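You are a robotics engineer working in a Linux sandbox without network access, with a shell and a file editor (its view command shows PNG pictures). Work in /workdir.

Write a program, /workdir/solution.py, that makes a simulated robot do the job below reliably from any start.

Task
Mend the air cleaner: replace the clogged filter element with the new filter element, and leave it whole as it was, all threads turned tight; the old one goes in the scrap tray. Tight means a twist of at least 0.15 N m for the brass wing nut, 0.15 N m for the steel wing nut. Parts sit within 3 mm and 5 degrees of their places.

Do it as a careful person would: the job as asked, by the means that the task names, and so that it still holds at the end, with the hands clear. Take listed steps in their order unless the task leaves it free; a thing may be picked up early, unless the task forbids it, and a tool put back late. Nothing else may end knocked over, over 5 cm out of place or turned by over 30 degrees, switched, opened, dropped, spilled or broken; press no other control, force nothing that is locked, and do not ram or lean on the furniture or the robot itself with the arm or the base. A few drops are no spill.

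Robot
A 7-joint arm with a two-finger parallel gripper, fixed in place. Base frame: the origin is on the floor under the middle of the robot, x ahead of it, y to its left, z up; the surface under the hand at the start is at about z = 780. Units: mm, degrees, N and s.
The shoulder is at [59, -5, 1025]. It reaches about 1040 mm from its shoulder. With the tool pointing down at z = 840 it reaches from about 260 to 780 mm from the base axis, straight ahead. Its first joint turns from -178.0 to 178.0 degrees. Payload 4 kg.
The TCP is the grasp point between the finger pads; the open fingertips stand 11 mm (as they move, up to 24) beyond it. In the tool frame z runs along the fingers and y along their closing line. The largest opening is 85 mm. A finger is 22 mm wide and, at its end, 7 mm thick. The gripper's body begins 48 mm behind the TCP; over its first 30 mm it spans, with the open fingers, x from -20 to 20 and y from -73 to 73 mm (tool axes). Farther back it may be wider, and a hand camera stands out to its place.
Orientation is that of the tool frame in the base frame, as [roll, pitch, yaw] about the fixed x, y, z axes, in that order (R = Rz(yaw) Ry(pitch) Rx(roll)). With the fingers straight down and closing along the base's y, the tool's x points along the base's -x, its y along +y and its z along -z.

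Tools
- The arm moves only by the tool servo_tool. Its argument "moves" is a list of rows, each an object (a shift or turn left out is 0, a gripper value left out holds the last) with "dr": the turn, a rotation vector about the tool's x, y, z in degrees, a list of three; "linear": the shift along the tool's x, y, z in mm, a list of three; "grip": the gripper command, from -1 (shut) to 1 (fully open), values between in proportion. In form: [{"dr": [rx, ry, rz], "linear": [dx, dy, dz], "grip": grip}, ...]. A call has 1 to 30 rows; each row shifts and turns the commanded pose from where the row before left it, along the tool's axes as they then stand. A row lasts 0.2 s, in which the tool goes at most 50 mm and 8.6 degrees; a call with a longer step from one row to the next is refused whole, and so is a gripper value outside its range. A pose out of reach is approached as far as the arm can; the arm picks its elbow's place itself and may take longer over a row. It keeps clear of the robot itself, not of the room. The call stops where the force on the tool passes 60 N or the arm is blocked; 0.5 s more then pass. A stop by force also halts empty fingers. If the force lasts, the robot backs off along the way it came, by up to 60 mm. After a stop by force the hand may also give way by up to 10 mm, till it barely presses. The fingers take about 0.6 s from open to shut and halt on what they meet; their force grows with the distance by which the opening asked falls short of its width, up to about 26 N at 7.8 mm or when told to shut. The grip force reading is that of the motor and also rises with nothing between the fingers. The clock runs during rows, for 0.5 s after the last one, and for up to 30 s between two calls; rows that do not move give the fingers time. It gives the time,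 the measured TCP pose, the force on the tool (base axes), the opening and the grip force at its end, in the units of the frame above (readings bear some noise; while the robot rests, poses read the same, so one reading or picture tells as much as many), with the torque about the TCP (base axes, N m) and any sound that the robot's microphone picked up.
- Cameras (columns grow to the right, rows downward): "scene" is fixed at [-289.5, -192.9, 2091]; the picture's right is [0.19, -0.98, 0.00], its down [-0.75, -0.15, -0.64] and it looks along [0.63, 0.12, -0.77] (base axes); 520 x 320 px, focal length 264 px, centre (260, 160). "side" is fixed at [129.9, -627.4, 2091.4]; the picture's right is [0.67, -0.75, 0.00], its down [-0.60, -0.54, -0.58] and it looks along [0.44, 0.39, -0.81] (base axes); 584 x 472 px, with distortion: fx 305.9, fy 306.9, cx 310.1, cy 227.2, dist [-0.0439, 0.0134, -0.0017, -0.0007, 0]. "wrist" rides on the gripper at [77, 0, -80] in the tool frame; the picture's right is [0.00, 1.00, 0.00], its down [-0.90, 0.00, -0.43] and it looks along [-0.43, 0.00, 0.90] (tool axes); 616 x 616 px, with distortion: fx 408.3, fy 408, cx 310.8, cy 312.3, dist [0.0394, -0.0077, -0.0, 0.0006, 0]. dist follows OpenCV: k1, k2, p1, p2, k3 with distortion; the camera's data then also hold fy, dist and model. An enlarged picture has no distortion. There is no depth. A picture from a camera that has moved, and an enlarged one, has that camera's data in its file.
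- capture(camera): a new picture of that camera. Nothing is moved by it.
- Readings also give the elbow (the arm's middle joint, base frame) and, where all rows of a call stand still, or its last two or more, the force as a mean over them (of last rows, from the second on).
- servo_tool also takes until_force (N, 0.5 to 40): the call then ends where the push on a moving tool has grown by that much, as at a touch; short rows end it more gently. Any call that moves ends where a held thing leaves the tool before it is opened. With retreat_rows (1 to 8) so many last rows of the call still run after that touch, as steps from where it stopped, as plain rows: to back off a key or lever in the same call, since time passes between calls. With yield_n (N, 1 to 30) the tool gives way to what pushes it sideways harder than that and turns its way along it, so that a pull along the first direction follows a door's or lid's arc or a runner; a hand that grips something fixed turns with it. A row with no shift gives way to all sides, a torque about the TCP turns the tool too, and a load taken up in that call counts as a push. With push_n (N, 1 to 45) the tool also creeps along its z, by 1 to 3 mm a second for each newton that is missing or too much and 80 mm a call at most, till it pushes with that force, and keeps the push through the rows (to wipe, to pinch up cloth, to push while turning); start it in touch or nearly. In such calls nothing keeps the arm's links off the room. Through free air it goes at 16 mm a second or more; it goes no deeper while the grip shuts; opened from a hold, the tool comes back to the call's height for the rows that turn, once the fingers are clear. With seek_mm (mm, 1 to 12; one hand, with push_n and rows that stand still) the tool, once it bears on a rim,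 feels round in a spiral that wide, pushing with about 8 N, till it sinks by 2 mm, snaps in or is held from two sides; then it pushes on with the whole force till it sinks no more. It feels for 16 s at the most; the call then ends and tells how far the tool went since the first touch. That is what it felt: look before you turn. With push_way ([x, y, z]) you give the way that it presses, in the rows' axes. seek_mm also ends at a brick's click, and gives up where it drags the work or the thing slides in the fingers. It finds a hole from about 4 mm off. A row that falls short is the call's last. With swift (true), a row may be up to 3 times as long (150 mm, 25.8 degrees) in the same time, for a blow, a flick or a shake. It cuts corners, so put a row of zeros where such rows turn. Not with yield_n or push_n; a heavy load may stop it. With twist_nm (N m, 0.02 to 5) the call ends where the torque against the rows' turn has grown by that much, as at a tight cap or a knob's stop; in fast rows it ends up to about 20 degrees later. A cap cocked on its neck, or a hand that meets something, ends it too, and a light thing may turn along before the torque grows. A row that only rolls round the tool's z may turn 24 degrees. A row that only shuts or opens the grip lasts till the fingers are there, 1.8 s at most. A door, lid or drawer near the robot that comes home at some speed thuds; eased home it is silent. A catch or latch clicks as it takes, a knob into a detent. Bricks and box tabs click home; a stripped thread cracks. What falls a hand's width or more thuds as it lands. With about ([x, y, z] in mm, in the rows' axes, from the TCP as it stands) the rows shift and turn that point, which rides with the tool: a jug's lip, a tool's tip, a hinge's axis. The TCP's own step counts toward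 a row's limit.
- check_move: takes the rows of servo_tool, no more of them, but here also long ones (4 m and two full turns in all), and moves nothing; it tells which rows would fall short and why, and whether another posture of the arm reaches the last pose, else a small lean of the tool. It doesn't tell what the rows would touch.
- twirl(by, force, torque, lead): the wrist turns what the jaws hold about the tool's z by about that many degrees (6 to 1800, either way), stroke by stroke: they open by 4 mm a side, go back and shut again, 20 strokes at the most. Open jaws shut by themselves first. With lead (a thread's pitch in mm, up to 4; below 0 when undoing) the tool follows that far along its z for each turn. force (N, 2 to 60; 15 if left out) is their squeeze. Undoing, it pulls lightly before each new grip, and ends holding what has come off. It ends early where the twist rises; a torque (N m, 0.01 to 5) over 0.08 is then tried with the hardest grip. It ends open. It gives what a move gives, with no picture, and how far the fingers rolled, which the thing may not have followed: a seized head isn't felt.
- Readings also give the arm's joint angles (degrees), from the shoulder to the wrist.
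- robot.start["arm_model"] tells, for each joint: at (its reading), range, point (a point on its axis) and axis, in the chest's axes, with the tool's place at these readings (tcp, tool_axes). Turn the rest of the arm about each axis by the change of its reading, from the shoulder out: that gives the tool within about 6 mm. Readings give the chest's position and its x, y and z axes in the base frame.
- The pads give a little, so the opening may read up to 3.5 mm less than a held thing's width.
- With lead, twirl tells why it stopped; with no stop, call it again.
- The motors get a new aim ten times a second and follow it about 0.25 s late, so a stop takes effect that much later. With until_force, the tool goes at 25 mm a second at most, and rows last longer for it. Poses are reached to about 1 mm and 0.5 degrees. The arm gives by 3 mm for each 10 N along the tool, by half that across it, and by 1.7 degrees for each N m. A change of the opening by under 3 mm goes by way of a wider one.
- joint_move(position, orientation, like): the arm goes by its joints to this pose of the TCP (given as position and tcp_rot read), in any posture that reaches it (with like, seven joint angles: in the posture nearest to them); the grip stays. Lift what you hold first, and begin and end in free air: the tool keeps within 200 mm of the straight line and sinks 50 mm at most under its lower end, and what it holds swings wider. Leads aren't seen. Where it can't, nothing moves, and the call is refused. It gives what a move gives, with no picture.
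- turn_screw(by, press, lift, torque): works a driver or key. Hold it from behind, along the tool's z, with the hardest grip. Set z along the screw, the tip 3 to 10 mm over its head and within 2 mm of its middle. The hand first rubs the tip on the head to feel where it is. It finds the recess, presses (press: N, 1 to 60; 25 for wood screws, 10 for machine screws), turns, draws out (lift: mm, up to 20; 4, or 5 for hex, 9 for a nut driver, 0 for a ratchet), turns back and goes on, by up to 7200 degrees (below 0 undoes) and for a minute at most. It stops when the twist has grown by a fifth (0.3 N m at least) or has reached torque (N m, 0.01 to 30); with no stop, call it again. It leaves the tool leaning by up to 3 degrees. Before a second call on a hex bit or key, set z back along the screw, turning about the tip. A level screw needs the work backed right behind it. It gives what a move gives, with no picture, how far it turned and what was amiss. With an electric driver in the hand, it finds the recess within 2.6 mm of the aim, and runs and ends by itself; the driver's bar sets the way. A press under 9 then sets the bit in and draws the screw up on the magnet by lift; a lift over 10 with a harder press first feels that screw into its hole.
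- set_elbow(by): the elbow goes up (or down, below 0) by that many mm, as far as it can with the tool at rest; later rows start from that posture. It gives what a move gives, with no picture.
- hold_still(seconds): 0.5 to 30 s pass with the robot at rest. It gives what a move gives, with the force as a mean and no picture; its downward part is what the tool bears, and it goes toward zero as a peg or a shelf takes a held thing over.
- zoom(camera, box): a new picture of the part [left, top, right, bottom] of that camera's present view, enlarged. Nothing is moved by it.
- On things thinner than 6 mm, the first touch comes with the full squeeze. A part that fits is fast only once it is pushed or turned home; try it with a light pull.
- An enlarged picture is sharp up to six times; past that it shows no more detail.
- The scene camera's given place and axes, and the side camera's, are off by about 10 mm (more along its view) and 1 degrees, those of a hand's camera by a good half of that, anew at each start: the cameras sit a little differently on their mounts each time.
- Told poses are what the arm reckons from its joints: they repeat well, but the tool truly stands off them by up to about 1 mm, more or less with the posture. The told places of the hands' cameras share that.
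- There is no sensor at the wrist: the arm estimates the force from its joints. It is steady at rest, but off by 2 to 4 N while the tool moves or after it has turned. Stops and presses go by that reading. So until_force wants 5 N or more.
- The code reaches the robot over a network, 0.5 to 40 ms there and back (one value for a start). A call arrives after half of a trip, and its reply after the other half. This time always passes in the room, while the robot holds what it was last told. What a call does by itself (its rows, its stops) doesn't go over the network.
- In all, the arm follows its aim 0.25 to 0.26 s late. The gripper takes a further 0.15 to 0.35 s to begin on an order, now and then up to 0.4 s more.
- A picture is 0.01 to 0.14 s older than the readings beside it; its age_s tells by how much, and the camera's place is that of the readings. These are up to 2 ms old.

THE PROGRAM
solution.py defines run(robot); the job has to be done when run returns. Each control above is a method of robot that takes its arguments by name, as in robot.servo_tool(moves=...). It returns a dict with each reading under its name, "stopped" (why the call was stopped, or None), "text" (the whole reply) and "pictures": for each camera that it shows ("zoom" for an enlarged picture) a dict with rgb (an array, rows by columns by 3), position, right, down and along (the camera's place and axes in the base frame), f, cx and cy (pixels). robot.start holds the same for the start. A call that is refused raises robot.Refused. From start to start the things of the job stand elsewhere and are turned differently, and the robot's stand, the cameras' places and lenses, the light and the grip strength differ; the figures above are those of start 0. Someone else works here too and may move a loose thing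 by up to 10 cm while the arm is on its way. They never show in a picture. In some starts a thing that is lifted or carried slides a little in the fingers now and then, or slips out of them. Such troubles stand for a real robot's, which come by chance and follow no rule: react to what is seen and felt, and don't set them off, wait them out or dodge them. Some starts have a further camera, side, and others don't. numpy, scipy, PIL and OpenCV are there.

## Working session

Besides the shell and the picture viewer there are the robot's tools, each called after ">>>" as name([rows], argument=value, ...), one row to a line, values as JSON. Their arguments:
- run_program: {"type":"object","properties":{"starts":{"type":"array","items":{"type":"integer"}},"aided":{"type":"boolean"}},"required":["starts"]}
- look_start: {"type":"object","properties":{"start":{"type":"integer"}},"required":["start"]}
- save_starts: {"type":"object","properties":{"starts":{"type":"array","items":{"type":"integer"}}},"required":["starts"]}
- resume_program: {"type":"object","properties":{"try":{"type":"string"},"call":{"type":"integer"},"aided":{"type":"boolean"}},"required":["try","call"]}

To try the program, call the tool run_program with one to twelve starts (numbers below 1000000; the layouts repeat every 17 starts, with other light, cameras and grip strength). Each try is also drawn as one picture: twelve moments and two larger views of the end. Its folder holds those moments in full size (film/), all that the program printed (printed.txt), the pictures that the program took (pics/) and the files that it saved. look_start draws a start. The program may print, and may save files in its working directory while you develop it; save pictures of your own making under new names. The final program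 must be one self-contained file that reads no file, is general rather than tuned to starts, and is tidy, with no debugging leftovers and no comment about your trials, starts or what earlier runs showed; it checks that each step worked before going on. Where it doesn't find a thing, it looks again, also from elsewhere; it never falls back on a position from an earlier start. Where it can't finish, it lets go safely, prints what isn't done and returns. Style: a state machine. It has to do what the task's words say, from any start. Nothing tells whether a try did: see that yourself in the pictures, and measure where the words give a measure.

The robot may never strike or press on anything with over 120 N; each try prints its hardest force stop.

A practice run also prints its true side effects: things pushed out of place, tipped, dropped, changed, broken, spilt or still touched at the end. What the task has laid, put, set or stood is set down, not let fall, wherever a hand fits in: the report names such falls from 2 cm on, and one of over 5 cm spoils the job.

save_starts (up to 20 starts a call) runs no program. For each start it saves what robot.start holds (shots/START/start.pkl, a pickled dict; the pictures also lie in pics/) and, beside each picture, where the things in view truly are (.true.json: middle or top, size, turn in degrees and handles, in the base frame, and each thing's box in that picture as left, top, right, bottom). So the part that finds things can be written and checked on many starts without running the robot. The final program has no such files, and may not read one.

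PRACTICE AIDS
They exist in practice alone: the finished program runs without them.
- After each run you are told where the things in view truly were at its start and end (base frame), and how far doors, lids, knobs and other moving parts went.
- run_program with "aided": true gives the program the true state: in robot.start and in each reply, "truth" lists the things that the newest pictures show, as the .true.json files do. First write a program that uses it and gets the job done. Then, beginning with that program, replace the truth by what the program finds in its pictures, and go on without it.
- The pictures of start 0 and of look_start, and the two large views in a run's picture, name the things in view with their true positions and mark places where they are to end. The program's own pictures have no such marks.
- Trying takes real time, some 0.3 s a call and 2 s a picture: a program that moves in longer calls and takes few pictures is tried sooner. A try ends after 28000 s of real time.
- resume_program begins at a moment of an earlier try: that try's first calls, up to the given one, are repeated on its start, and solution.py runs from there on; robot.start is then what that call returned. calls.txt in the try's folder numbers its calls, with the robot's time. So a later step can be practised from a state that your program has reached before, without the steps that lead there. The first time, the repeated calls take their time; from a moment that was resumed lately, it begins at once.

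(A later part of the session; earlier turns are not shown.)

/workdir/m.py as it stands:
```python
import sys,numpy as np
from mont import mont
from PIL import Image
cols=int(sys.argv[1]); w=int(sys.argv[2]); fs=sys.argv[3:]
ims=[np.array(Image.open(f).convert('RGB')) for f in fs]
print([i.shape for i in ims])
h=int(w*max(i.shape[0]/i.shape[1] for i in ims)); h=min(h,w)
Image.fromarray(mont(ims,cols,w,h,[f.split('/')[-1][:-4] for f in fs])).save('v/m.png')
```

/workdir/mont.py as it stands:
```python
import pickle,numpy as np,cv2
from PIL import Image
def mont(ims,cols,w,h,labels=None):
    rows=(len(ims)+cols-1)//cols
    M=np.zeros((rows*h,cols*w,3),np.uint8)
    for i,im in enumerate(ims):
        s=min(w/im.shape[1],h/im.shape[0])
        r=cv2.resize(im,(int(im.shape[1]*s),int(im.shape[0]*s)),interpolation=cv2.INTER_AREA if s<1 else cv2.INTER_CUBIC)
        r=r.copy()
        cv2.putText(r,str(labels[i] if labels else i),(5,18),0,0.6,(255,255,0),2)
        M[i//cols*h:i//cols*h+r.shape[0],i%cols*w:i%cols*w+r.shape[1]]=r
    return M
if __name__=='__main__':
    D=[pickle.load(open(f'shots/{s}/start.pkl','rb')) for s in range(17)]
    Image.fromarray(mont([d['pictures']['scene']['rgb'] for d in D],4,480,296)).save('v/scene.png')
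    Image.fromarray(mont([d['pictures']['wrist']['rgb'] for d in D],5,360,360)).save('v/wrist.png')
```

>>> run_program(starts=[0,8,9,13,14,15], aided=true)

```text
start 0: the program ran to its end; ended at 39 s after 35 calls; force stops 0; side effects: none; picture: runs/013_start0/film.png
truly, at the start (base frame, mm): new filter element middle [504.0, -196.0, 807.0], turned -98.0 degrees; red cover middle [354.0, -353.0, 885.0], turned -135.0 degrees; steel wing nut middle [354.0, -353.0, 942.0], turned -135.0 degrees; air scrap top [212.0, -481.0, 784.0], turned -135.0 degrees; pot of mint middle [585.0, 14.0, 871.0], turned -129.0 degrees; air cleaner housing middle [354.0, -353.0, 861.0], turned -135.0 degrees
truly, at the end (base frame, mm): new filter element middle [504.0, -196.0, 807.0], turned -98.0 degrees; red cover middle [354.0, -353.0, 885.0], turned -135.0 degrees; steel wing nut middle [354.0, -353.0, 942.0], turned -135.0 degrees; air scrap top [212.0, -481.0, 784.0], turned -135.0 degrees; air cleaner housing middle [354.0, -353.0, 861.0], turned -135.0 degrees; scrap tray middle [212.0, -481.0, 795.0], turned -135.0 degrees; clay plant pot middle [615.0, -474.0, 850.0], turned -135.0 degrees; clay plant pot middle [453.0, -636.0, 850.0], turned -135.0 degrees
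68.7, 0.6]
servo_tool {} 2 p: [382.6, -325.3, 1000.0] | r: [179.9, 0.0, -45.0] | F: [4.4, -5.6, 2.0] | M: [0.55, 0.3, 0.46] | gap: 85.1 | force: 0.1 | q: [-54.0, 23.3, -12.7, 86.3, 5.4, 71.0, -4.5]
servo_tool {} 12 p: [354.4, -353.2, 985.8] | r: [179.9, 0.3, -135.1] | F: [2.0, -3.1, 1.1] | M: [0.4, 0.08, 0.24] | gap: 85.1 | force: 0.2 | q: [-45.5, 23.4, 7.4, 88.2, -3.5, 68.7, -81.6]
servo_tool {} 12 p: [354.0, -353.1, 985.6] | r: [180.0, 0.2, 135.0] | F: [-1.8, 3.0, -1.3] | M: [-0.34, -0.13, 0.02] | gap: 85.1 | force: 0.0 | q: [-31.7, 24.3, 27.5, 89.2, -11.8, 69.1, -163.7]
servo_tool {} 1 p: [354.2, -353.1, 986.3] | r: [179.8, 0.1, 135.1] | F: [-1.5, 1.0, -0.1] | mean force: [-1.94, 1.8, -0.82] | M: [0.01, -0.05, 0.14] | gap: 25.5 | force: 0.0 | q: [-31.9, 24.4, 27.4, 88.9, -11.9, 69.6, -163.5]
servo_tool {} 12 p: [354.4, -353.0, 985.8] | r: [179.8, 0.0, -135.0] | F: [3.4, -3.2, 1.8] | M: [0.32, 0.37, 0.23] | gap: 26.0 | force: 0.0 | q: [-44.9, 23.5, 7.9, 88.1, -3.3, 68.8, -81.6]
servo_tool {} 1 p: [353.4, -352.8, 962.8] | r: [179.8, 0.0, -135.1] | F: [2.5, -3.6, 2.0] | M: [0.37, 0.2, 0.29] | gap: 26.0 | force: 0.1 | q: [-44.9, 24.7, 8.1, 90.9, -3.7, 64.9, -81.4]
servo_tool {} 1 p: [353.7, -354.0, 960.7] | r: [179.8, 0.0, -135.1] | F: [1.5, -4.4, 1.9] | M: [0.54, 0.03, 0.21] | gap: 25.5 | force: 0.0 | q: [-44.9, 24.9, 8.1, 90.9, -3.7, 64.6, -81.3]
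servo_tool {} 1 p: [353.6, -352.8, 958.7] | r: [179.8, 0.0, -135.1] | F: [1.5, -5.9, 1.3] | M: [0.8, 0.07, 0.21] | gap: 26.0 | force: 0.1 | q: [-44.8, 24.9, 8.1, 91.3, -3.7, 64.2, -81.3]
servo_tool {} 1 p: [353.5, -353.5, 956.5] | r: [179.8, 0.0, -135.1] | F: [2.7, -2.5, 1.9] | M: [0.46, 0.27, 0.19] | gap: 25.5 | force: 0.2 | q: [-44.9, 25.1, 8.1, 91.4, -3.7, 64.0, -81.2]
servo_tool {} 1 p: [353.9, -353.9, 956.0] | r: [179.9, 0.0, -135.1] | F: [1.8, -3.0, 4.0] | M: [0.49, 0.16, 0.17] | gap: 25.5 | force: 0.1 | q: [-44.9, 25.1, 8.1, 91.5, -3.8, 63.7, -81.2]
servo_tool {} 1 p: [353.8, -353.8, 956.0] | r: [-179.9, 0.0, -135.2] | F: [1.1, -4.1, 6.5] | M: [0.56, 0.08, 0.15] | gap: 26.0 | force: 0.8 | q: [-44.9, 25.0, 8.1, 91.7, -3.8, 63.5, -81.2]
servo_tool {} 1 p: [353.9, -353.9, 956.0] | r: [180.0, -0.1, -135.1] | F: [0.9, -0.3, 10.9] | M: [0.36, 0.12, 0.2] | gap: 26.0 | force: 0.7 | q: [-46.1, 25.0, 6.3, 91.6, -2.9, 63.5, -82.0]
servo_tool {} 2 p: [354.1, -353.6, 1001.3] | r: [179.9, -0.1, -135.1] | F: [1.5, -3.3, 0.1] | M: [0.42, 0.03, 0.3] | gap: 26.0 | force: 0.2 | q: [-45.6, 22.7, 7.0, 86.4, -2.7, 71.2, -82.2]

start 8: the program ran to its end; ended at 38 s after 35 calls; force stops 0; side effects: none; picture: runs/013_start8/film.png
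truly, at the start (base frame, mm): new filter element middle [613.0, -297.0, 807.0], turned 37.0 degrees; red cover middle [530.0, -460.0, 885.0], turned -135.0 degrees; steel wing nut middle [530.0, -460.0, 942.0], turned -135.0 degrees; air scrap top [389.0, -587.0, 784.0], turned -135.0 degrees
truly, at the end (base frame, mm): new filter element middle [613.0, -297.0, 807.0], turned 37.0 degrees; red cover middle [530.0, -460.0, 885.0], turned -135.0 degrees; steel wing nut middle [530.0, -460.0, 942.0], turned -135.0 degrees; air scrap top [389.0, -587.0, 784.0], turned -135.0 degrees; air cleaner housing middle [530.0, -460.0, 861.0], turned -135.0 degrees; scrap tray middle [389.0, -587.0, 795.0], turned -135.0 degrees; clay plant pot middle [792.0, -580.0, 850.0], turned -135.0 degrees; clay plant pot middle [629.0, -742.0, 850.0], turned -135.0 degrees
 F: [-1.2, -2.4, -1.7] | M: [0.13, -0.06, -0.42] | gap: 85.2 | force: 0.1 | q: [-27.9, 54.1, 52.6, 33.4, -41.2, 102.3, 9.6]
servo_tool {} 12 p: [514.9, -445.4, 1008.8] | r: [-179.6, 0.0, -135.2] | F: [-1.0, -1.1, -1.1] | M: [0.11, 0.15, 0.03] | gap: 85.2 | force: 0.2 | q: [-27.7, 56.2, 64.8, 38.2, -50.6, 102.2, -72.5]
servo_tool {} 12 p: [515.1, -445.4, 1008.1] | r: [-179.9, 0.4, 134.7] | F: [-0.7, -1.0, 1.6] | M: [0.12, 0.13, 0.11] | gap: 85.2 | force: 0.1 | q: [-26.6, 58.2, 72.9, 38.3, -57.3, 104.6, -160.9]
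servo_tool {} 1 p: [515.2, -445.2, 1007.9] | r: [-180.0, 0.4, 134.9] | F: [-0.9, 0.0, 1.1] | mean force: [-0.92, -0.26, 1.01] | M: [0.03, 0.12, 0.14] | gap: 26.4 | force: 0.1 | q: [-26.6, 58.2, 72.9, 38.3, -57.3, 104.6, -160.8]
servo_tool {} 12 p: [515.7, -445.3, 1008.0] | r: [-179.6, -0.3, -134.7] | F: [-2.0, -1.1, -0.5] | M: [-0.03, -0.11, -0.16] | gap: 26.4 | force: 0.1 | q: [-27.6, 56.4, 65.3, 37.9, -50.8, 102.4, -72.1]
servo_tool {} 1 p: [514.9, -445.5, 984.6] | r: [-179.6, -0.3, -134.9] | F: [-1.5, -1.4, -0.8] | M: [0.12, -0.03, -0.16] | gap: 26.4 | force: 0.0 | q: [-26.0, 57.1, 65.1, 42.6, -50.4, 98.8, -70.4]
servo_tool {} 1 p: [515.4, -445.2, 983.7] | r: [-179.6, -0.3, -134.8] | F: [-1.8, -1.5, 0.7] | M: [0.23, -0.12, -0.15] | gap: 26.4 | force: 0.1 | q: [-25.9, 57.1, 65.1, 42.8, -50.3, 98.6, -70.3]
servo_tool {} 1 p: [515.4, -445.0, 981.5] | r: [-179.6, -0.3, -134.8] | F: [-0.6, -0.9, 0.2] | M: [0.05, 0.0, -0.23] | gap: 26.4 | force: 0.0 | q: [-25.8, 57.2, 65.0, 43.1, -50.3, 98.3, -70.2]
servo_tool {} 1 p: [515.3, -445.1, 979.5] | r: [-179.6, -0.3, -134.8] | F: [0.2, -1.4, 0.3] | M: [0.14, 0.01, -0.17] | gap: 26.4 | force: 0.0 | q: [-25.6, 57.3, 65.0, 43.5, -50.3, 98.0, -70.1]
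servo_tool {} 1 p: [515.3, -444.8, 977.1] | r: [-179.6, -0.3, -134.8] | F: [-0.6, -0.8, 0.0] | M: [0.07, -0.01, -0.08] | gap: 26.4 | force: 0.1 | q: [-25.5, 57.3, 65.0, 43.9, -50.3, 97.7, -69.9]
servo_tool {} 1 p: [515.6, -444.9, 975.1] | r: [-179.6, -0.3, -134.8] | F: [-1.2, -0.1, 0.5] | M: [-0.11, -0.1, -0.11] | gap: 26.4 | force: 0.1 | q: [-25.4, 57.4, 64.9, 44.3, -50.3, 97.4, -69.8]
servo_tool {} 1 p: [515.4, -445.2, 973.5] | r: [-179.6, -0.3, -134.8] | F: [-0.8, -1.7, 0.2] | M: [0.12, 0.04, -0.09] | gap: 26.4 | force: 0.1 | q: [-25.3, 57.5, 64.9, 44.5, -50.3, 97.2, -69.7]
servo_tool {} 2 p: [515.1, -445.2, 1023.1] | r: [-179.6, -0.3, -134.9] | F: [-1.4, -1.5, -0.1] | M: [0.21, 0.07, -0.2] | gap: 26.4 | force: 0.1 | q: [-29.0, 55.7, 63.8, 34.8, -49.8, 104.3, -73.9]

start 9: the program ran to its end; ended at 38 s after 35 calls; force stops 0; side effects: none; picture: runs/013_start9/film.png
truly, at the start (base frame, mm): new filter element middle [396.0, -181.0, 807.0], turned -17.0 degrees; red cover middle [495.0, -283.0, 885.0], turned -135.0 degrees; steel wing nut middle [495.0, -283.0, 942.0], turned -135.0 degrees; air scrap top [354.0, -410.0, 784.0], turned -135.0 degrees; scrap tray middle [354.0, -410.0, 795.0], turned -135.0 degrees; air cleaner housing middle [495.0, -283.0, 861.0], turned -135.0 degrees
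truly, at the end (base frame, mm): new filter element middle [396.0, -181.0, 807.0], turned -17.0 degrees; red cover middle [495.0, -283.0, 885.0], turned -135.0 degrees; steel wing nut middle [495.0, -283.0, 942.0], turned -135.0 degrees; air scrap top [354.0, -410.0, 784.0], turned -135.0 degrees; air cleaner housing middle [495.0, -283.0, 861.0], turned -135.0 degrees; scrap tray middle [354.0, -410.0, 795.0], turned -135.0 degrees; clay plant pot middle [757.0, -403.0, 850.0], turned -135.0 degrees; clay plant pot middle [594.0, -566.0, 850.0], turned -135.0 degrees
.0, 1001.0] | r: [179.8, 0.1, -44.9] | F: [-1.2, 0.0, -1.3] | M: [-0.04, -0.6, 0.0] | gap: 85.1 | force: 0.0 | q: [-21.3, 32.1, 13.6, 71.5, -7.2, 77.4, -10.5]
servo_tool {} 12 p: [494.8, -283.4, 986.6] | r: [-179.9, 0.0, -135.0] | F: [0.4, -0.2, 1.0] | M: [0.1, 0.0, 0.17] | gap: 85.1 | force: 0.2 | q: [-13.3, 33.4, 34.8, 76.3, -18.9, 76.0, -86.8]
servo_tool {} 12 p: [495.2, -283.1, 985.6] | r: [-179.7, 0.1, 135.0] | F: [0.7, -0.5, 2.7] | M: [-0.04, 0.1, 0.08] | gap: 85.1 | force: 0.0 | q: [-2.8, 39.0, 56.7, 76.8, -31.9, 80.7, -166.8]
servo_tool {} 1 p: [495.2, -283.3, 986.4] | r: [-179.8, 0.1, 135.1] | F: [0.6, -0.4, 0.7] | mean force: [0.71, -0.25, 1.12] | M: [0.0, 0.01, 0.07] | gap: 26.0 | force: 0.0 | q: [-2.8, 38.9, 56.6, 76.7, -31.9, 80.8, -166.7]
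servo_tool {} 12 p: [495.1, -283.6, 986.8] | r: [179.9, -0.1, -134.8] | F: [-0.6, -2.7, 0.0] | M: [0.47, -0.1, 0.02] | gap: 26.0 | force: 0.0 | q: [-13.6, 33.5, 34.5, 76.0, -18.7, 76.2, -86.9]
servo_tool {} 1 p: [494.8, -283.6, 963.3] | r: [179.8, -0.1, -134.9] | F: [-2.4, -1.2, 1.0] | M: [0.23, -0.54, 0.04] | gap: 26.0 | force: 0.1 | q: [-13.6, 34.6, 34.1, 78.7, -19.4, 72.7, -86.2]
servo_tool {} 1 p: [494.9, -283.6, 961.3] | r: [179.9, -0.1, -134.9] | F: [-1.5, -1.2, 1.3] | M: [0.15, -0.42, 0.1] | gap: 26.0 | force: 0.0 | q: [-13.6, 34.7, 34.0, 79.0, -19.4, 72.3, -86.2]
servo_tool {} 1 p: [494.8, -283.7, 959.2] | r: [179.9, -0.1, -134.9] | F: [-0.8, -0.9, -0.4] | M: [0.16, -0.28, 0.03] | gap: 26.0 | force: 0.0 | q: [-13.6, 34.8, 34.0, 79.2, -19.5, 72.0, -86.1]
servo_tool {} 1 p: [494.9, -283.7, 956.8] | r: [179.9, -0.1, -134.9] | F: [-0.3, -1.0, 0.4] | M: [0.22, -0.13, 0.12] | gap: 26.0 | force: 0.0 | q: [-13.6, 34.9, 33.9, 79.4, -19.6, 71.7, -86.0]
servo_tool {} 1 p: [495.0, -283.8, 955.7] | r: [179.9, -0.1, -134.9] | F: [-0.7, -1.2, 1.9] | M: [0.31, -0.31, 0.15] | gap: 26.0 | force: 0.0 | q: [-13.6, 35.0, 33.9, 79.5, -19.6, 71.5, -86.0]
servo_tool {} 1 p: [495.0, -283.9, 955.7] | r: [180.0, 0.0, -134.9] | F: [-1.0, -0.5, 4.7] | M: [0.25, -0.26, 0.08] | gap: 26.0 | force: 0.0 | q: [-13.6, 34.9, 33.9, 79.6, -19.7, 71.4, -85.9]
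servo_tool {} 1 p: [495.1, -283.9, 955.7] | r: [180.0, 0.0, -134.9] | F: [-1.8, -0.1, 7.5] | M: [0.32, -0.2, 0.08] | gap: 26.0 | force: 0.1 | q: [-13.6, 34.9, 33.9, 79.6, -19.7, 71.3, -85.9]
servo_tool {} 2 p: [494.7, -283.6, 1001.0] | r: [180.0, -0.1, -134.9] | F: [-0.3, -0.7, -0.4] | M: [-0.07, -0.25, 0.06] | gap: 26.0 | force: 0.1 | q: [-13.6, 32.9, 34.7, 74.3, -18.3, 78.3, -87.3]

start 13: the program ran to its end; ended at 39 s after 35 calls; force stops 0; side effects: none; picture: runs/013_start13/film.png
truly, at the start (base frame, mm): new filter element middle [736.0, -269.0, 807.0], turned 28.0 degrees; red cover middle [601.0, -318.0, 885.0], turned -135.0 degrees; steel wing nut middle [601.0, -318.0, 942.0], turned -135.0 degrees; air scrap top [460.0, -445.0, 784.0], turned -135.0 degrees
truly, at the end (base frame, mm): new filter element middle [736.0, -269.0, 807.0], turned 28.0 degrees; red cover middle [601.0, -318.0, 885.0], turned -135.0 degrees; steel wing nut middle [601.0, -318.0, 942.0], turned -135.0 degrees; air scrap top [460.0, -445.0, 784.0], turned -135.0 degrees; air cleaner housing middle [601.0, -318.0, 861.0], turned -135.0 degrees; scrap tray middle [460.0, -445.0, 795.0], turned -135.0 degrees; clay plant pot middle [863.0, -438.0, 850.0], turned -135.0 degrees; clay plant pot middle [700.0, -601.0, 850.0], turned -135.0 degrees
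: [628.3, -289.9, 1000.3] | r: [179.8, 0.2, -45.2] | F: [3.1, 1.7, -1.6] | M: [-0.08, 0.8, -0.04] | gap: 85.1 | force: 0.1 | q: [-9.4, 59.6, 74.8, 37.4, -59.4, 105.5, 1.8]
servo_tool {} 12 p: [600.7, -318.3, 985.9] | r: [179.9, 0.1, -135.0] | F: [1.7, 1.1, -0.8] | M: [0.06, 0.3, 0.02] | gap: 85.1 | force: 0.1 | q: [-8.7, 61.9, 84.0, 45.5, -65.5, 105.4, -78.9]
servo_tool {} 12 p: [600.6, -317.9, 986.1] | r: [-179.8, -0.1, 134.8] | F: [-0.5, -0.6, 0.0] | M: [0.06, -0.36, 0.03] | gap: 85.1 | force: 0.1 | q: [-8.5, 63.2, 88.0, 45.3, -68.8, 107.2, -168.7]
servo_tool {} 1 p: [600.7, -318.0, 986.3] | r: [-179.9, -0.1, 134.9] | F: [-0.4, -0.4, -0.2] | mean force: [-0.51, -0.31, -0.34] | M: [0.02, -0.28, 0.13] | gap: 26.4 | force: 0.0 | q: [-8.5, 63.2, 87.9, 45.3, -68.8, 107.2, -168.5]
servo_tool {} 12 p: [601.2, -318.2, 986.2] | r: [179.8, 0.1, -134.9] | F: [1.0, 1.0, 0.4] | M: [-0.14, 0.2, 0.03] | gap: 26.4 | force: 0.0 | q: [-9.4, 60.3, 78.8, 45.0, -61.2, 103.6, -80.1]
servo_tool {} 1 p: [600.3, -318.5, 963.4] | r: [179.8, 0.1, -135.1] | F: [0.7, 1.8, 0.5] | M: [-0.08, 0.1, 0.13] | gap: 26.4 | force: 0.0 | q: [-8.0, 62.0, 80.1, 48.8, -62.5, 101.5, -78.1]
servo_tool {} 1 p: [600.6, -318.4, 961.0] | r: [179.8, 0.1, -135.1] | F: [0.9, 1.9, -0.3] | M: [-0.16, 0.22, 0.15] | gap: 26.4 | force: 0.1 | q: [-7.8, 62.1, 80.0, 49.1, -62.5, 101.2, -78.0]
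servo_tool {} 1 p: [600.5, -318.3, 958.8] | r: [179.8, 0.1, -135.1] | F: [0.5, 2.0, 0.4] | M: [-0.21, 0.17, 0.05] | gap: 26.4 | force: 0.0 | q: [-7.7, 62.2, 80.0, 49.4, -62.5, 101.0, -77.9]
servo_tool {} 1 p: [600.6, -318.0, 956.6] | r: [179.8, 0.1, -135.1] | F: [1.2, 1.2, -0.5] | M: [-0.04, 0.33, 0.11] | gap: 26.4 | force: 0.0 | q: [-7.6, 62.3, 79.9, 49.7, -62.5, 100.7, -77.8]
servo_tool {} 1 p: [600.4, -318.6, 956.0] | r: [179.9, 0.1, -135.1] | F: [1.1, 0.8, 1.2] | M: [-0.11, 0.38, 0.13] | gap: 26.4 | force: 0.0 | q: [-7.5, 62.4, 79.9, 49.9, -62.5, 100.5, -77.7]
servo_tool {} 1 p: [600.4, -318.6, 956.0] | r: [179.9, 0.1, -135.1] | F: [1.1, 1.2, 4.0] | M: [-0.07, 0.4, 0.13] | gap: 26.4 | force: 0.2 | q: [-7.5, 62.3, 79.8, 49.9, -62.5, 100.4, -77.6]
servo_tool {} 1 p: [600.4, -318.6, 956.0] | r: [179.9, 0.1, -135.1] | F: [1.2, 1.6, 7.2] | M: [-0.05, 0.47, 0.12] | gap: 26.4 | force: 0.0 | q: [-7.5, 62.3, 79.8, 50.0, -62.4, 100.4, -77.6]
servo_tool {} 2 p: [600.5, -318.0, 1000.9] | r: [179.8, 0.1, -135.1] | F: [1.2, 0.3, 0.1] | M: [0.16, 0.32, -0.03] | gap: 26.4 | force: 0.0 | q: [-10.3, 59.4, 78.8, 42.5, -61.1, 105.4, -81.5]

start 14: the program ran to its end; ended at 36 s after 35 calls; force stops 0; side effects: none; picture: runs/013_start14/film.png
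truly, at the start (base frame, mm): new filter element middle [401.0, -283.0, 807.0], turned -154.0 degrees; red cover middle [460.0, -389.0, 885.0], turned -135.0 degrees; steel wing nut middle [460.0, -389.0, 942.0], turned -135.0 degrees; air scrap top [318.0, -516.0, 784.0], turned -135.0 degrees; scrap tray middle [318.0, -516.0, 795.0], turned -135.0 degrees
truly, at the end (base frame, mm): new filter element middle [401.0, -283.0, 807.0], turned -154.0 degrees; red cover middle [460.0, -389.0, 885.0], turned -135.0 degrees; steel wing nut middle [460.0, -389.0, 942.0], turned -135.0 degrees; air scrap top [318.0, -516.0, 784.0], turned -135.0 degrees; air cleaner housing middle [460.0, -389.0, 861.0], turned -135.0 degrees; scrap tray middle [318.0, -516.0, 795.0], turned -135.0 degrees; clay plant pot middle [721.0, -509.0, 850.0], turned -135.0 degrees; clay plant pot middle [559.0, -672.0, 850.0], turned -135.0 degrees
o_tool {} 2 p: [488.7, -361.2, 1000.8] | r: [179.9, 0.0, -45.0] | F: [-1.9, 4.4, -2.0] | M: [-1.0, -0.35, 0.1] | gap: 85.1 | force: 0.0 | q: [-45.6, 37.1, -11.0, 62.9, 6.8, 80.6, -9.3]
servo_tool {} 12 p: [460.3, -388.8, 986.4] | r: [180.0, 0.0, -135.2] | F: [0.8, 2.1, -0.5] | M: [-0.56, 0.11, 0.07] | gap: 85.1 | force: 0.0 | q: [-39.2, 36.5, 9.9, 66.0, -6.0, 77.9, -86.7]
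servo_tool {} 12 p: [460.8, -389.0, 985.6] | r: [179.9, 0.2, 134.8] | F: [0.9, -0.8, 1.7] | M: [-0.03, 0.13, 0.07] | gap: 85.1 | force: 0.1 | q: [-28.8, 38.2, 30.6, 66.8, -18.8, 79.5, -167.9]
servo_tool {} 1 p: [460.4, -389.0, 986.2] | r: [179.9, 0.2, 134.9] | F: [2.3, -0.6, 1.6] | mean force: [1.89, -0.53, 1.67] | M: [-0.02, 0.34, 0.01] | gap: 25.5 | force: 0.1 | q: [-28.9, 38.2, 30.6, 66.7, -18.8, 79.6, -167.8]
servo_tool {} 12 p: [460.4, -388.9, 985.8] | r: [-180.0, 0.0, -134.9] | F: [0.1, 0.6, 0.0] | M: [-0.13, 0.04, 0.01] | gap: 25.5 | force: 0.1 | q: [-39.4, 36.6, 9.5, 66.0, -5.7, 77.8, -86.6]
servo_tool {} 1 p: [460.4, -388.6, 962.8] | r: [-180.0, 0.0, -135.0] | F: [-0.2, 0.9, 1.5] | M: [-0.29, 0.03, 0.12] | gap: 25.5 | force: 0.2 | q: [-39.2, 37.4, 9.6, 68.9, -6.0, 74.2, -86.5]
servo_tool {} 1 p: [460.2, -388.5, 961.2] | r: [-179.9, 0.0, -135.0] | F: [-0.2, 1.1, 1.6] | M: [-0.28, 0.03, 0.15] | gap: 25.5 | force: 0.0 | q: [-39.2, 37.4, 9.6, 69.1, -6.0, 73.9, -86.5]
servo_tool {} 1 p: [460.1, -388.5, 959.0] | r: [-180.0, 0.0, -135.1] | F: [0.1, 1.6, 2.1] | M: [-0.33, 0.07, 0.07] | gap: 25.5 | force: 0.0 | q: [-39.2, 37.5, 9.6, 69.4, -6.0, 73.5, -86.5]
servo_tool {} 1 p: [460.3, -388.5, 956.9] | r: [180.0, 0.0, -135.0] | F: [0.5, 1.7, 1.9] | M: [-0.31, 0.06, 0.07] | gap: 25.5 | force: 0.0 | q: [-39.2, 37.6, 9.6, 69.6, -6.1, 73.2, -86.5]
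servo_tool {} 1 p: [460.2, -388.5, 955.9] | r: [-179.9, 0.0, -135.0] | F: [0.8, 1.5, 2.1] | M: [-0.29, 0.08, 0.05] | gap: 25.5 | force: 0.1 | q: [-39.2, 37.6, 9.6, 69.8, -6.1, 73.0, -86.5]
servo_tool {} 1 p: [460.3, -388.6, 955.9] | r: [-179.9, 0.0, -135.0] | F: [0.3, 1.9, 6.1] | M: [-0.24, 0.13, 0.06] | gap: 26.0 | force: 0.6 | q: [-39.2, 37.6, 9.6, 69.7, -6.1, 73.0, -86.5]
servo_tool {} 1 p: [460.4, -388.7, 955.8] | r: [-179.9, 0.0, -135.0] | F: [-0.5, 2.5, 9.0] | M: [-0.22, 0.11, 0.07] | gap: 26.0 | force: 0.7 | q: [-39.2, 37.7, 9.6, 69.7, -6.1, 73.0, -86.4]
servo_tool {} 2 p: [459.8, -388.5, 1001.4] | r: [-179.9, -0.1, -135.1] | F: [-0.5, 1.2, -0.6] | M: [-0.48, -0.1, 0.12] | gap: 25.5 | force: 0.0 | q: [-40.1, 35.9, 8.2, 64.2, -4.8, 80.1, -87.5]

start 15: the program ran to its end; ended at 35 s after 35 calls; force stops 0; side effects: air cover is still touched; picture: runs/013_start15/film.png
truly, at the start (base frame, mm): new filter element middle [611.0, -174.0, 807.0], turned -5.0 degrees; red cover middle [566.0, -353.0, 885.0], turned -135.0 degrees; steel wing nut middle [566.0, -353.0, 942.0], turned -135.0 degrees; air scrap top [424.0, -481.0, 784.0], turned -135.0 degrees
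truly, at the end (base frame, mm): new filter element middle [611.0, -174.0, 807.0], turned -5.0 degrees; red cover middle [606.0, -358.0, 885.0], turned -143.0 degrees; steel wing nut middle [605.0, -359.0, 942.0], turned -122.0 degrees; air scrap top [424.0, -481.0, 784.0], turned -135.0 degrees; air cleaner housing middle [605.0, -359.0, 861.0], turned -147.0 degrees; scrap tray middle [424.0, -481.0, 795.0], turned -135.0 degrees; clay plant pot middle [665.0, -636.0, 850.0], turned -135.0 degrees; clay plant pot middle [827.0, -474.0, 850.0], turned -135.0 degrees
110.2, 176.5] | out of reach, approached as far as the arm can: row 2 (row 2: joint 7 at its end (1 is at the shoulder); short by 9.0 mm and 0.0 degrees)
servo_tool {} 12 p: [559.1, -377.9, 924.8] | r: [179.3, 0.2, 73.2] | F: [-1.1, 0.6, 0.6] | M: [0.01, -0.38, 0.09] | gap: 85.2 | force: 0.0 | q: [117.3, -73.9, 82.7, 55.7, 80.8, 104.3, 77.9]
servo_tool {} 12 p: [552.5, -377.1, 929.3] | r: [-179.7, 0.0, -15.4] | F: [-18.4, 8.8, 9.0] | M: [0.47, 0.01, 0.98] | gap: 85.7 | force: 0.2 | q: [116.7, -71.1, 88.2, 55.4, 74.9, 102.1, -9.4]
servo_tool {} 1 p: [562.5, -362.3, 945.9] | r: [-178.2, -1.4, -14.8] | F: [-9.1, 24.6, 29.5] | mean force: [-11.99, 20.12, 23.22] | M: [0.99, -0.27, 0.6] | gap: 30.0 | force: 12.9 | q: [117.4, -70.1, 86.9, 54.9, 73.5, 102.1, -9.7]
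servo_tool {} 12 p: [554.3, -392.8, 939.2] | r: [178.1, 1.5, 70.8] | F: [-3.4, -16.3, 18.4] | M: [-0.5, -0.27, -0.31] | gap: 26.9 | force: 3.2 | q: [116.5, -72.3, 83.3, 55.1, 80.8, 103.9, 77.2]
servo_tool {} 1 p: [552.9, -389.9, 904.7] | r: [179.2, 0.3, 71.5] | F: [-8.7, -13.6, 5.7] | M: [0.01, -0.5, -0.13] | gap: 25.9 | force: 0.1 | q: [115.7, -75.2, 84.1, 57.3, 81.0, 102.1, 76.8]
servo_tool {} 1 p: [553.0, -389.7, 904.7] | r: [179.2, 0.4, 71.6] | F: [-8.7, -13.1, 7.7] | M: [0.09, -0.51, -0.12] | gap: 25.9 | force: 0.1 | q: [115.7, -75.2, 84.2, 57.4, 81.0, 102.1, 76.8]
servo_tool {} 1 p: [553.0, -389.7, 904.6] | r: [179.0, 0.4, 71.6] | F: [-8.6, -12.7, 10.7] | M: [0.1, -0.46, -0.11] | gap: 25.9 | force: 0.0 | q: [115.5, -75.2, 84.1, 57.7, 81.0, 101.9, 76.6]
servo_tool {} 1 p: [553.1, -389.7, 904.4] | r: [178.8, 0.4, 71.6] | F: [-9.2, -11.6, 11.6] | M: [0.01, -0.53, -0.12] | gap: 25.9 | force: 0.1 | q: [115.4, -75.2, 84.1, 58.0, 81.0, 101.7, 76.5]
servo_tool {} 1 p: [553.2, -389.8, 904.3] | r: [178.6, 0.4, 71.6] | F: [-10.9, -11.5, 14.5] | M: [0.12, -0.66, -0.11] | gap: 25.7 | force: 0.0 | q: [115.3, -75.8, 82.7, 58.2, 82.2, 102.3, 76.3]
servo_tool {} 1 p: [553.2, -389.9, 904.2] | r: [178.5, 0.4, 71.6] | F: [-11.5, -10.8, 17.3] | M: [0.08, -0.7, -0.1] | gap: 25.7 | force: 0.1 | q: [115.2, -75.8, 82.7, 58.5, 82.3, 102.1, 76.2]
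servo_tool {} 1 p: [553.3, -390.2, 904.0] | r: [178.3, 0.4, 71.7] | F: [-11.2, -10.6, 20.0] | M: [0.1, -0.67, -0.11] | gap: 25.7 | force: 0.1 | q: [115.1, -75.9, 82.6, 58.7, 82.3, 101.9, 76.1]
servo_tool {} 2 p: [553.9, -384.9, 937.2] | r: [179.9, 0.4, 72.1] | F: [-4.8, -6.6, -4.0] | M: [-0.13, 0.18, -0.16] | gap: 25.9 | force: 0.2 | q: [117.5, -72.8, 82.8, 53.5, 80.5, 105.7, 78.8]
```

```bash
cd /workdir; ls runs; for r in runs/01[3-8]*; do echo $r; grep -c "out of reach" $r/printed.txt; tail -8 $r/printed.txt | head -7| cut -c15-100; done; python3 m.py 6 320 runs/01[3-8]*/survey.png runs/01[3-8]*/cal01.png runs/01[3-8]*/cal04.png runs/01[3-8]*/cal06.png
```

```text
002_start0
003_start0
004_start0
005_start0
006_start0
007_start0
008_start0
009_start0
010_start0
011_start0
012_start0
013_start0
013_start13
013_start14
013_start15
013_start8
013_start9
runs/013_start0
0
1 p: [353.4, -352.8, 962.8] | r: [179.8, 0.0, -135.1] | F: [2.5, -3.6, 2.0] | M: [0.37
1 p: [353.7, -354.0, 960.7] | r: [179.8, 0.0, -135.1] | F: [1.5, -4.4, 1.9] | M: [0.54
1 p: [353.6, -352.8, 958.7] | r: [179.8, 0.0, -135.1] | F: [1.5, -5.9, 1.3] | M: [0.8,
1 p: [353.5, -353.5, 956.5] | r: [179.8, 0.0, -135.1] | F: [2.7, -2.5, 1.9] | M: [0.46
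1 p: [353.9, -353.9, 956.0] | r: [179.9, 0.0, -135.1] | F: [1.8, -3.0, 4.0] | M: [0.49
1 p: [353.8, -353.8, 956.0] | r: [-179.9, 0.0, -135.2] | F: [1.1, -4.1, 6.5] | M: [0.5
1 p: [353.9, -353.9, 956.0] | r: [180.0, -0.1, -135.1] | F: [0.9, -0.3, 10.9] | M: [0.
runs/013_start13
0
1 p: [600.3, -318.5, 963.4] | r: [179.8, 0.1, -135.1] | F: [0.7, 1.8, 0.5] | M: [-0.08
1 p: [600.6, -318.4, 961.0] | r: [179.8, 0.1, -135.1] | F: [0.9, 1.9, -0.3] | M: [-0.1
1 p: [600.5, -318.3, 958.8] | r: [179.8, 0.1, -135.1] | F: [0.5, 2.0, 0.4] | M: [-0.21
1 p: [600.6, -318.0, 956.6] | r: [179.8, 0.1, -135.1] | F: [1.2, 1.2, -0.5] | M: [-0.0
1 p: [600.4, -318.6, 956.0] | r: [179.9, 0.1, -135.1] | F: [1.1, 0.8, 1.2] | M: [-0.11
1 p: [600.4, -318.6, 956.0] | r: [179.9, 0.1, -135.1] | F: [1.1, 1.2, 4.0] | M: [-0.07
1 p: [600.4, -318.6, 956.0] | r: [179.9, 0.1, -135.1] | F: [1.2, 1.6, 7.2] | M: [-0.05
runs/013_start14
0
1 p: [460.4, -388.6, 962.8] | r: [-180.0, 0.0, -135.0] | F: [-0.2, 0.9, 1.5] | M: [-0.
1 p: [460.2, -388.5, 961.2] | r: [-179.9, 0.0, -135.0] | F: [-0.2, 1.1, 1.6] | M: [-0.
1 p: [460.1, -388.5, 959.0] | r: [-180.0, 0.0, -135.1] | F: [0.1, 1.6, 2.1] | M: [-0.3
1 p: [460.3, -388.5, 956.9] | r: [180.0, 0.0, -135.0] | F: [0.5, 1.7, 1.9] | M: [-0.31
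1 p: [460.2, -388.5, 955.9] | r: [-179.9, 0.0, -135.0] | F: [0.8, 1.5, 2.1] | M: [-0.2
1 p: [460.3, -388.6, 955.9] | r: [-179.9, 0.0, -135.0] | F: [0.3, 1.9, 6.1] | M: [-0.2
1 p: [460.4, -388.7, 955.8] | r: [-179.9, 0.0, -135.0] | F: [-0.5, 2.5, 9.0] | M: [-0.
runs/013_start15
4
1 p: [552.9, -389.9, 904.7] | r: [179.2, 0.3, 71.5] | F: [-8.7, -13.6, 5.7] | M: [0.01
1 p: [553.0, -389.7, 904.7] | r: [179.2, 0.4, 71.6] | F: [-8.7, -13.1, 7.7] | M: [0.09
1 p: [553.0, -389.7, 904.6] | r: [179.0, 0.4, 71.6] | F: [-8.6, -12.7, 10.7] | M: [0.1
1 p: [553.1, -389.7, 904.4] | r: [178.8, 0.4, 71.6] | F: [-9.2, -11.6, 11.6] | M: [0.0
1 p: [553.2, -389.8, 904.3] | r: [178.6, 0.4, 71.6] | F: [-10.9, -11.5, 14.5] | M: [0.
1 p: [553.2, -389.9, 904.2] | r: [178.5, 0.4, 71.6] | F: [-11.5, -10.8, 17.3] | M: [0.
1 p: [553.3, -390.2, 904.0] | r: [178.3, 0.4, 71.7] | F: [-11.2, -10.6, 20.0] | M: [0.
runs/013_start8
1
1 p: [514.9, -445.5, 984.6] | r: [-179.6, -0.3, -134.9] | F: [-1.5, -1.4, -0.8] | M: [
1 p: [515.4, -445.2, 983.7] | r: [-179.6, -0.3, -134.8] | F: [-1.8, -1.5, 0.7] | M: [0
1 p: [515.4, -445.0, 981.5] | r: [-179.6, -0.3, -134.8] | F: [-0.6, -0.9, 0.2] | M: [0
1 p: [515.3, -445.1, 979.5] | r: [-179.6, -0.3, -134.8] | F: [0.2, -1.4, 0.3] | M: [0.
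1 p: [515.3, -444.8, 977.1] | r: [-179.6, -0.3, -134.8] | F: [-0.6, -0.8, 0.0] | M: [0
1 p: [515.6, -444.9, 975.1] | r: [-179.6, -0.3, -134.8] | F: [-1.2, -0.1, 0.5] | M: [-
1 p: [515.4, -445.2, 973.5] | r: [-179.6, -0.3, -134.8] | F: [-0.8, -1.7, 0.2] | M: [0
runs/013_start9
0
1 p: [494.8, -283.6, 963.3] | r: [179.8, -0.1, -134.9] | F: [-2.4, -1.2, 1.0] | M: [0.
1 p: [494.9, -283.6, 961.3] | r: [179.9, -0.1, -134.9] | F: [-1.5, -1.2, 1.3] | M: [0.
1 p: [494.8, -283.7, 959.2] | r: [179.9, -0.1, -134.9] | F: [-0.8, -0.9, -0.4] | M: [0
1 p: [494.9, -283.7, 956.8] | r: [179.9, -0.1, -134.9] | F: [-0.3, -1.0, 0.4] | M: [0.
1 p: [495.0, -283.8, 955.7] | r: [179.9, -0.1, -134.9] | F: [-0.7, -1.2, 1.9] | M: [0.
1 p: [495.0, -283.9, 955.7] | r: [180.0, 0.0, -134.9] | F: [-1.0, -0.5, 4.7] | M: [0.2
1 p: [495.1, -283.9, 955.7] | r: [180.0, 0.0, -134.9] | F: [-1.8, -0.1, 7.5] | M: [0.3
[(616, 616, 3), (616, 616, 3), (616, 616, 3), (616, 616, 3), (616, 616, 3), (616, 616, 3), (616, 616, 3), (616, 616, 3), (616, 616, 3), (616, 616, 3), (616, 616, 3), (616, 616, 3), (616, 616, 3), (616, 616, 3), (616, 616, 3), (616, 616, 3), (616, 616, 3), (616, 616, 3), (616, 616, 3), (616, 616, 3), (616, 616, 3), (616, 616, 3), (616, 616, 3), (616, 616, 3)]
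```

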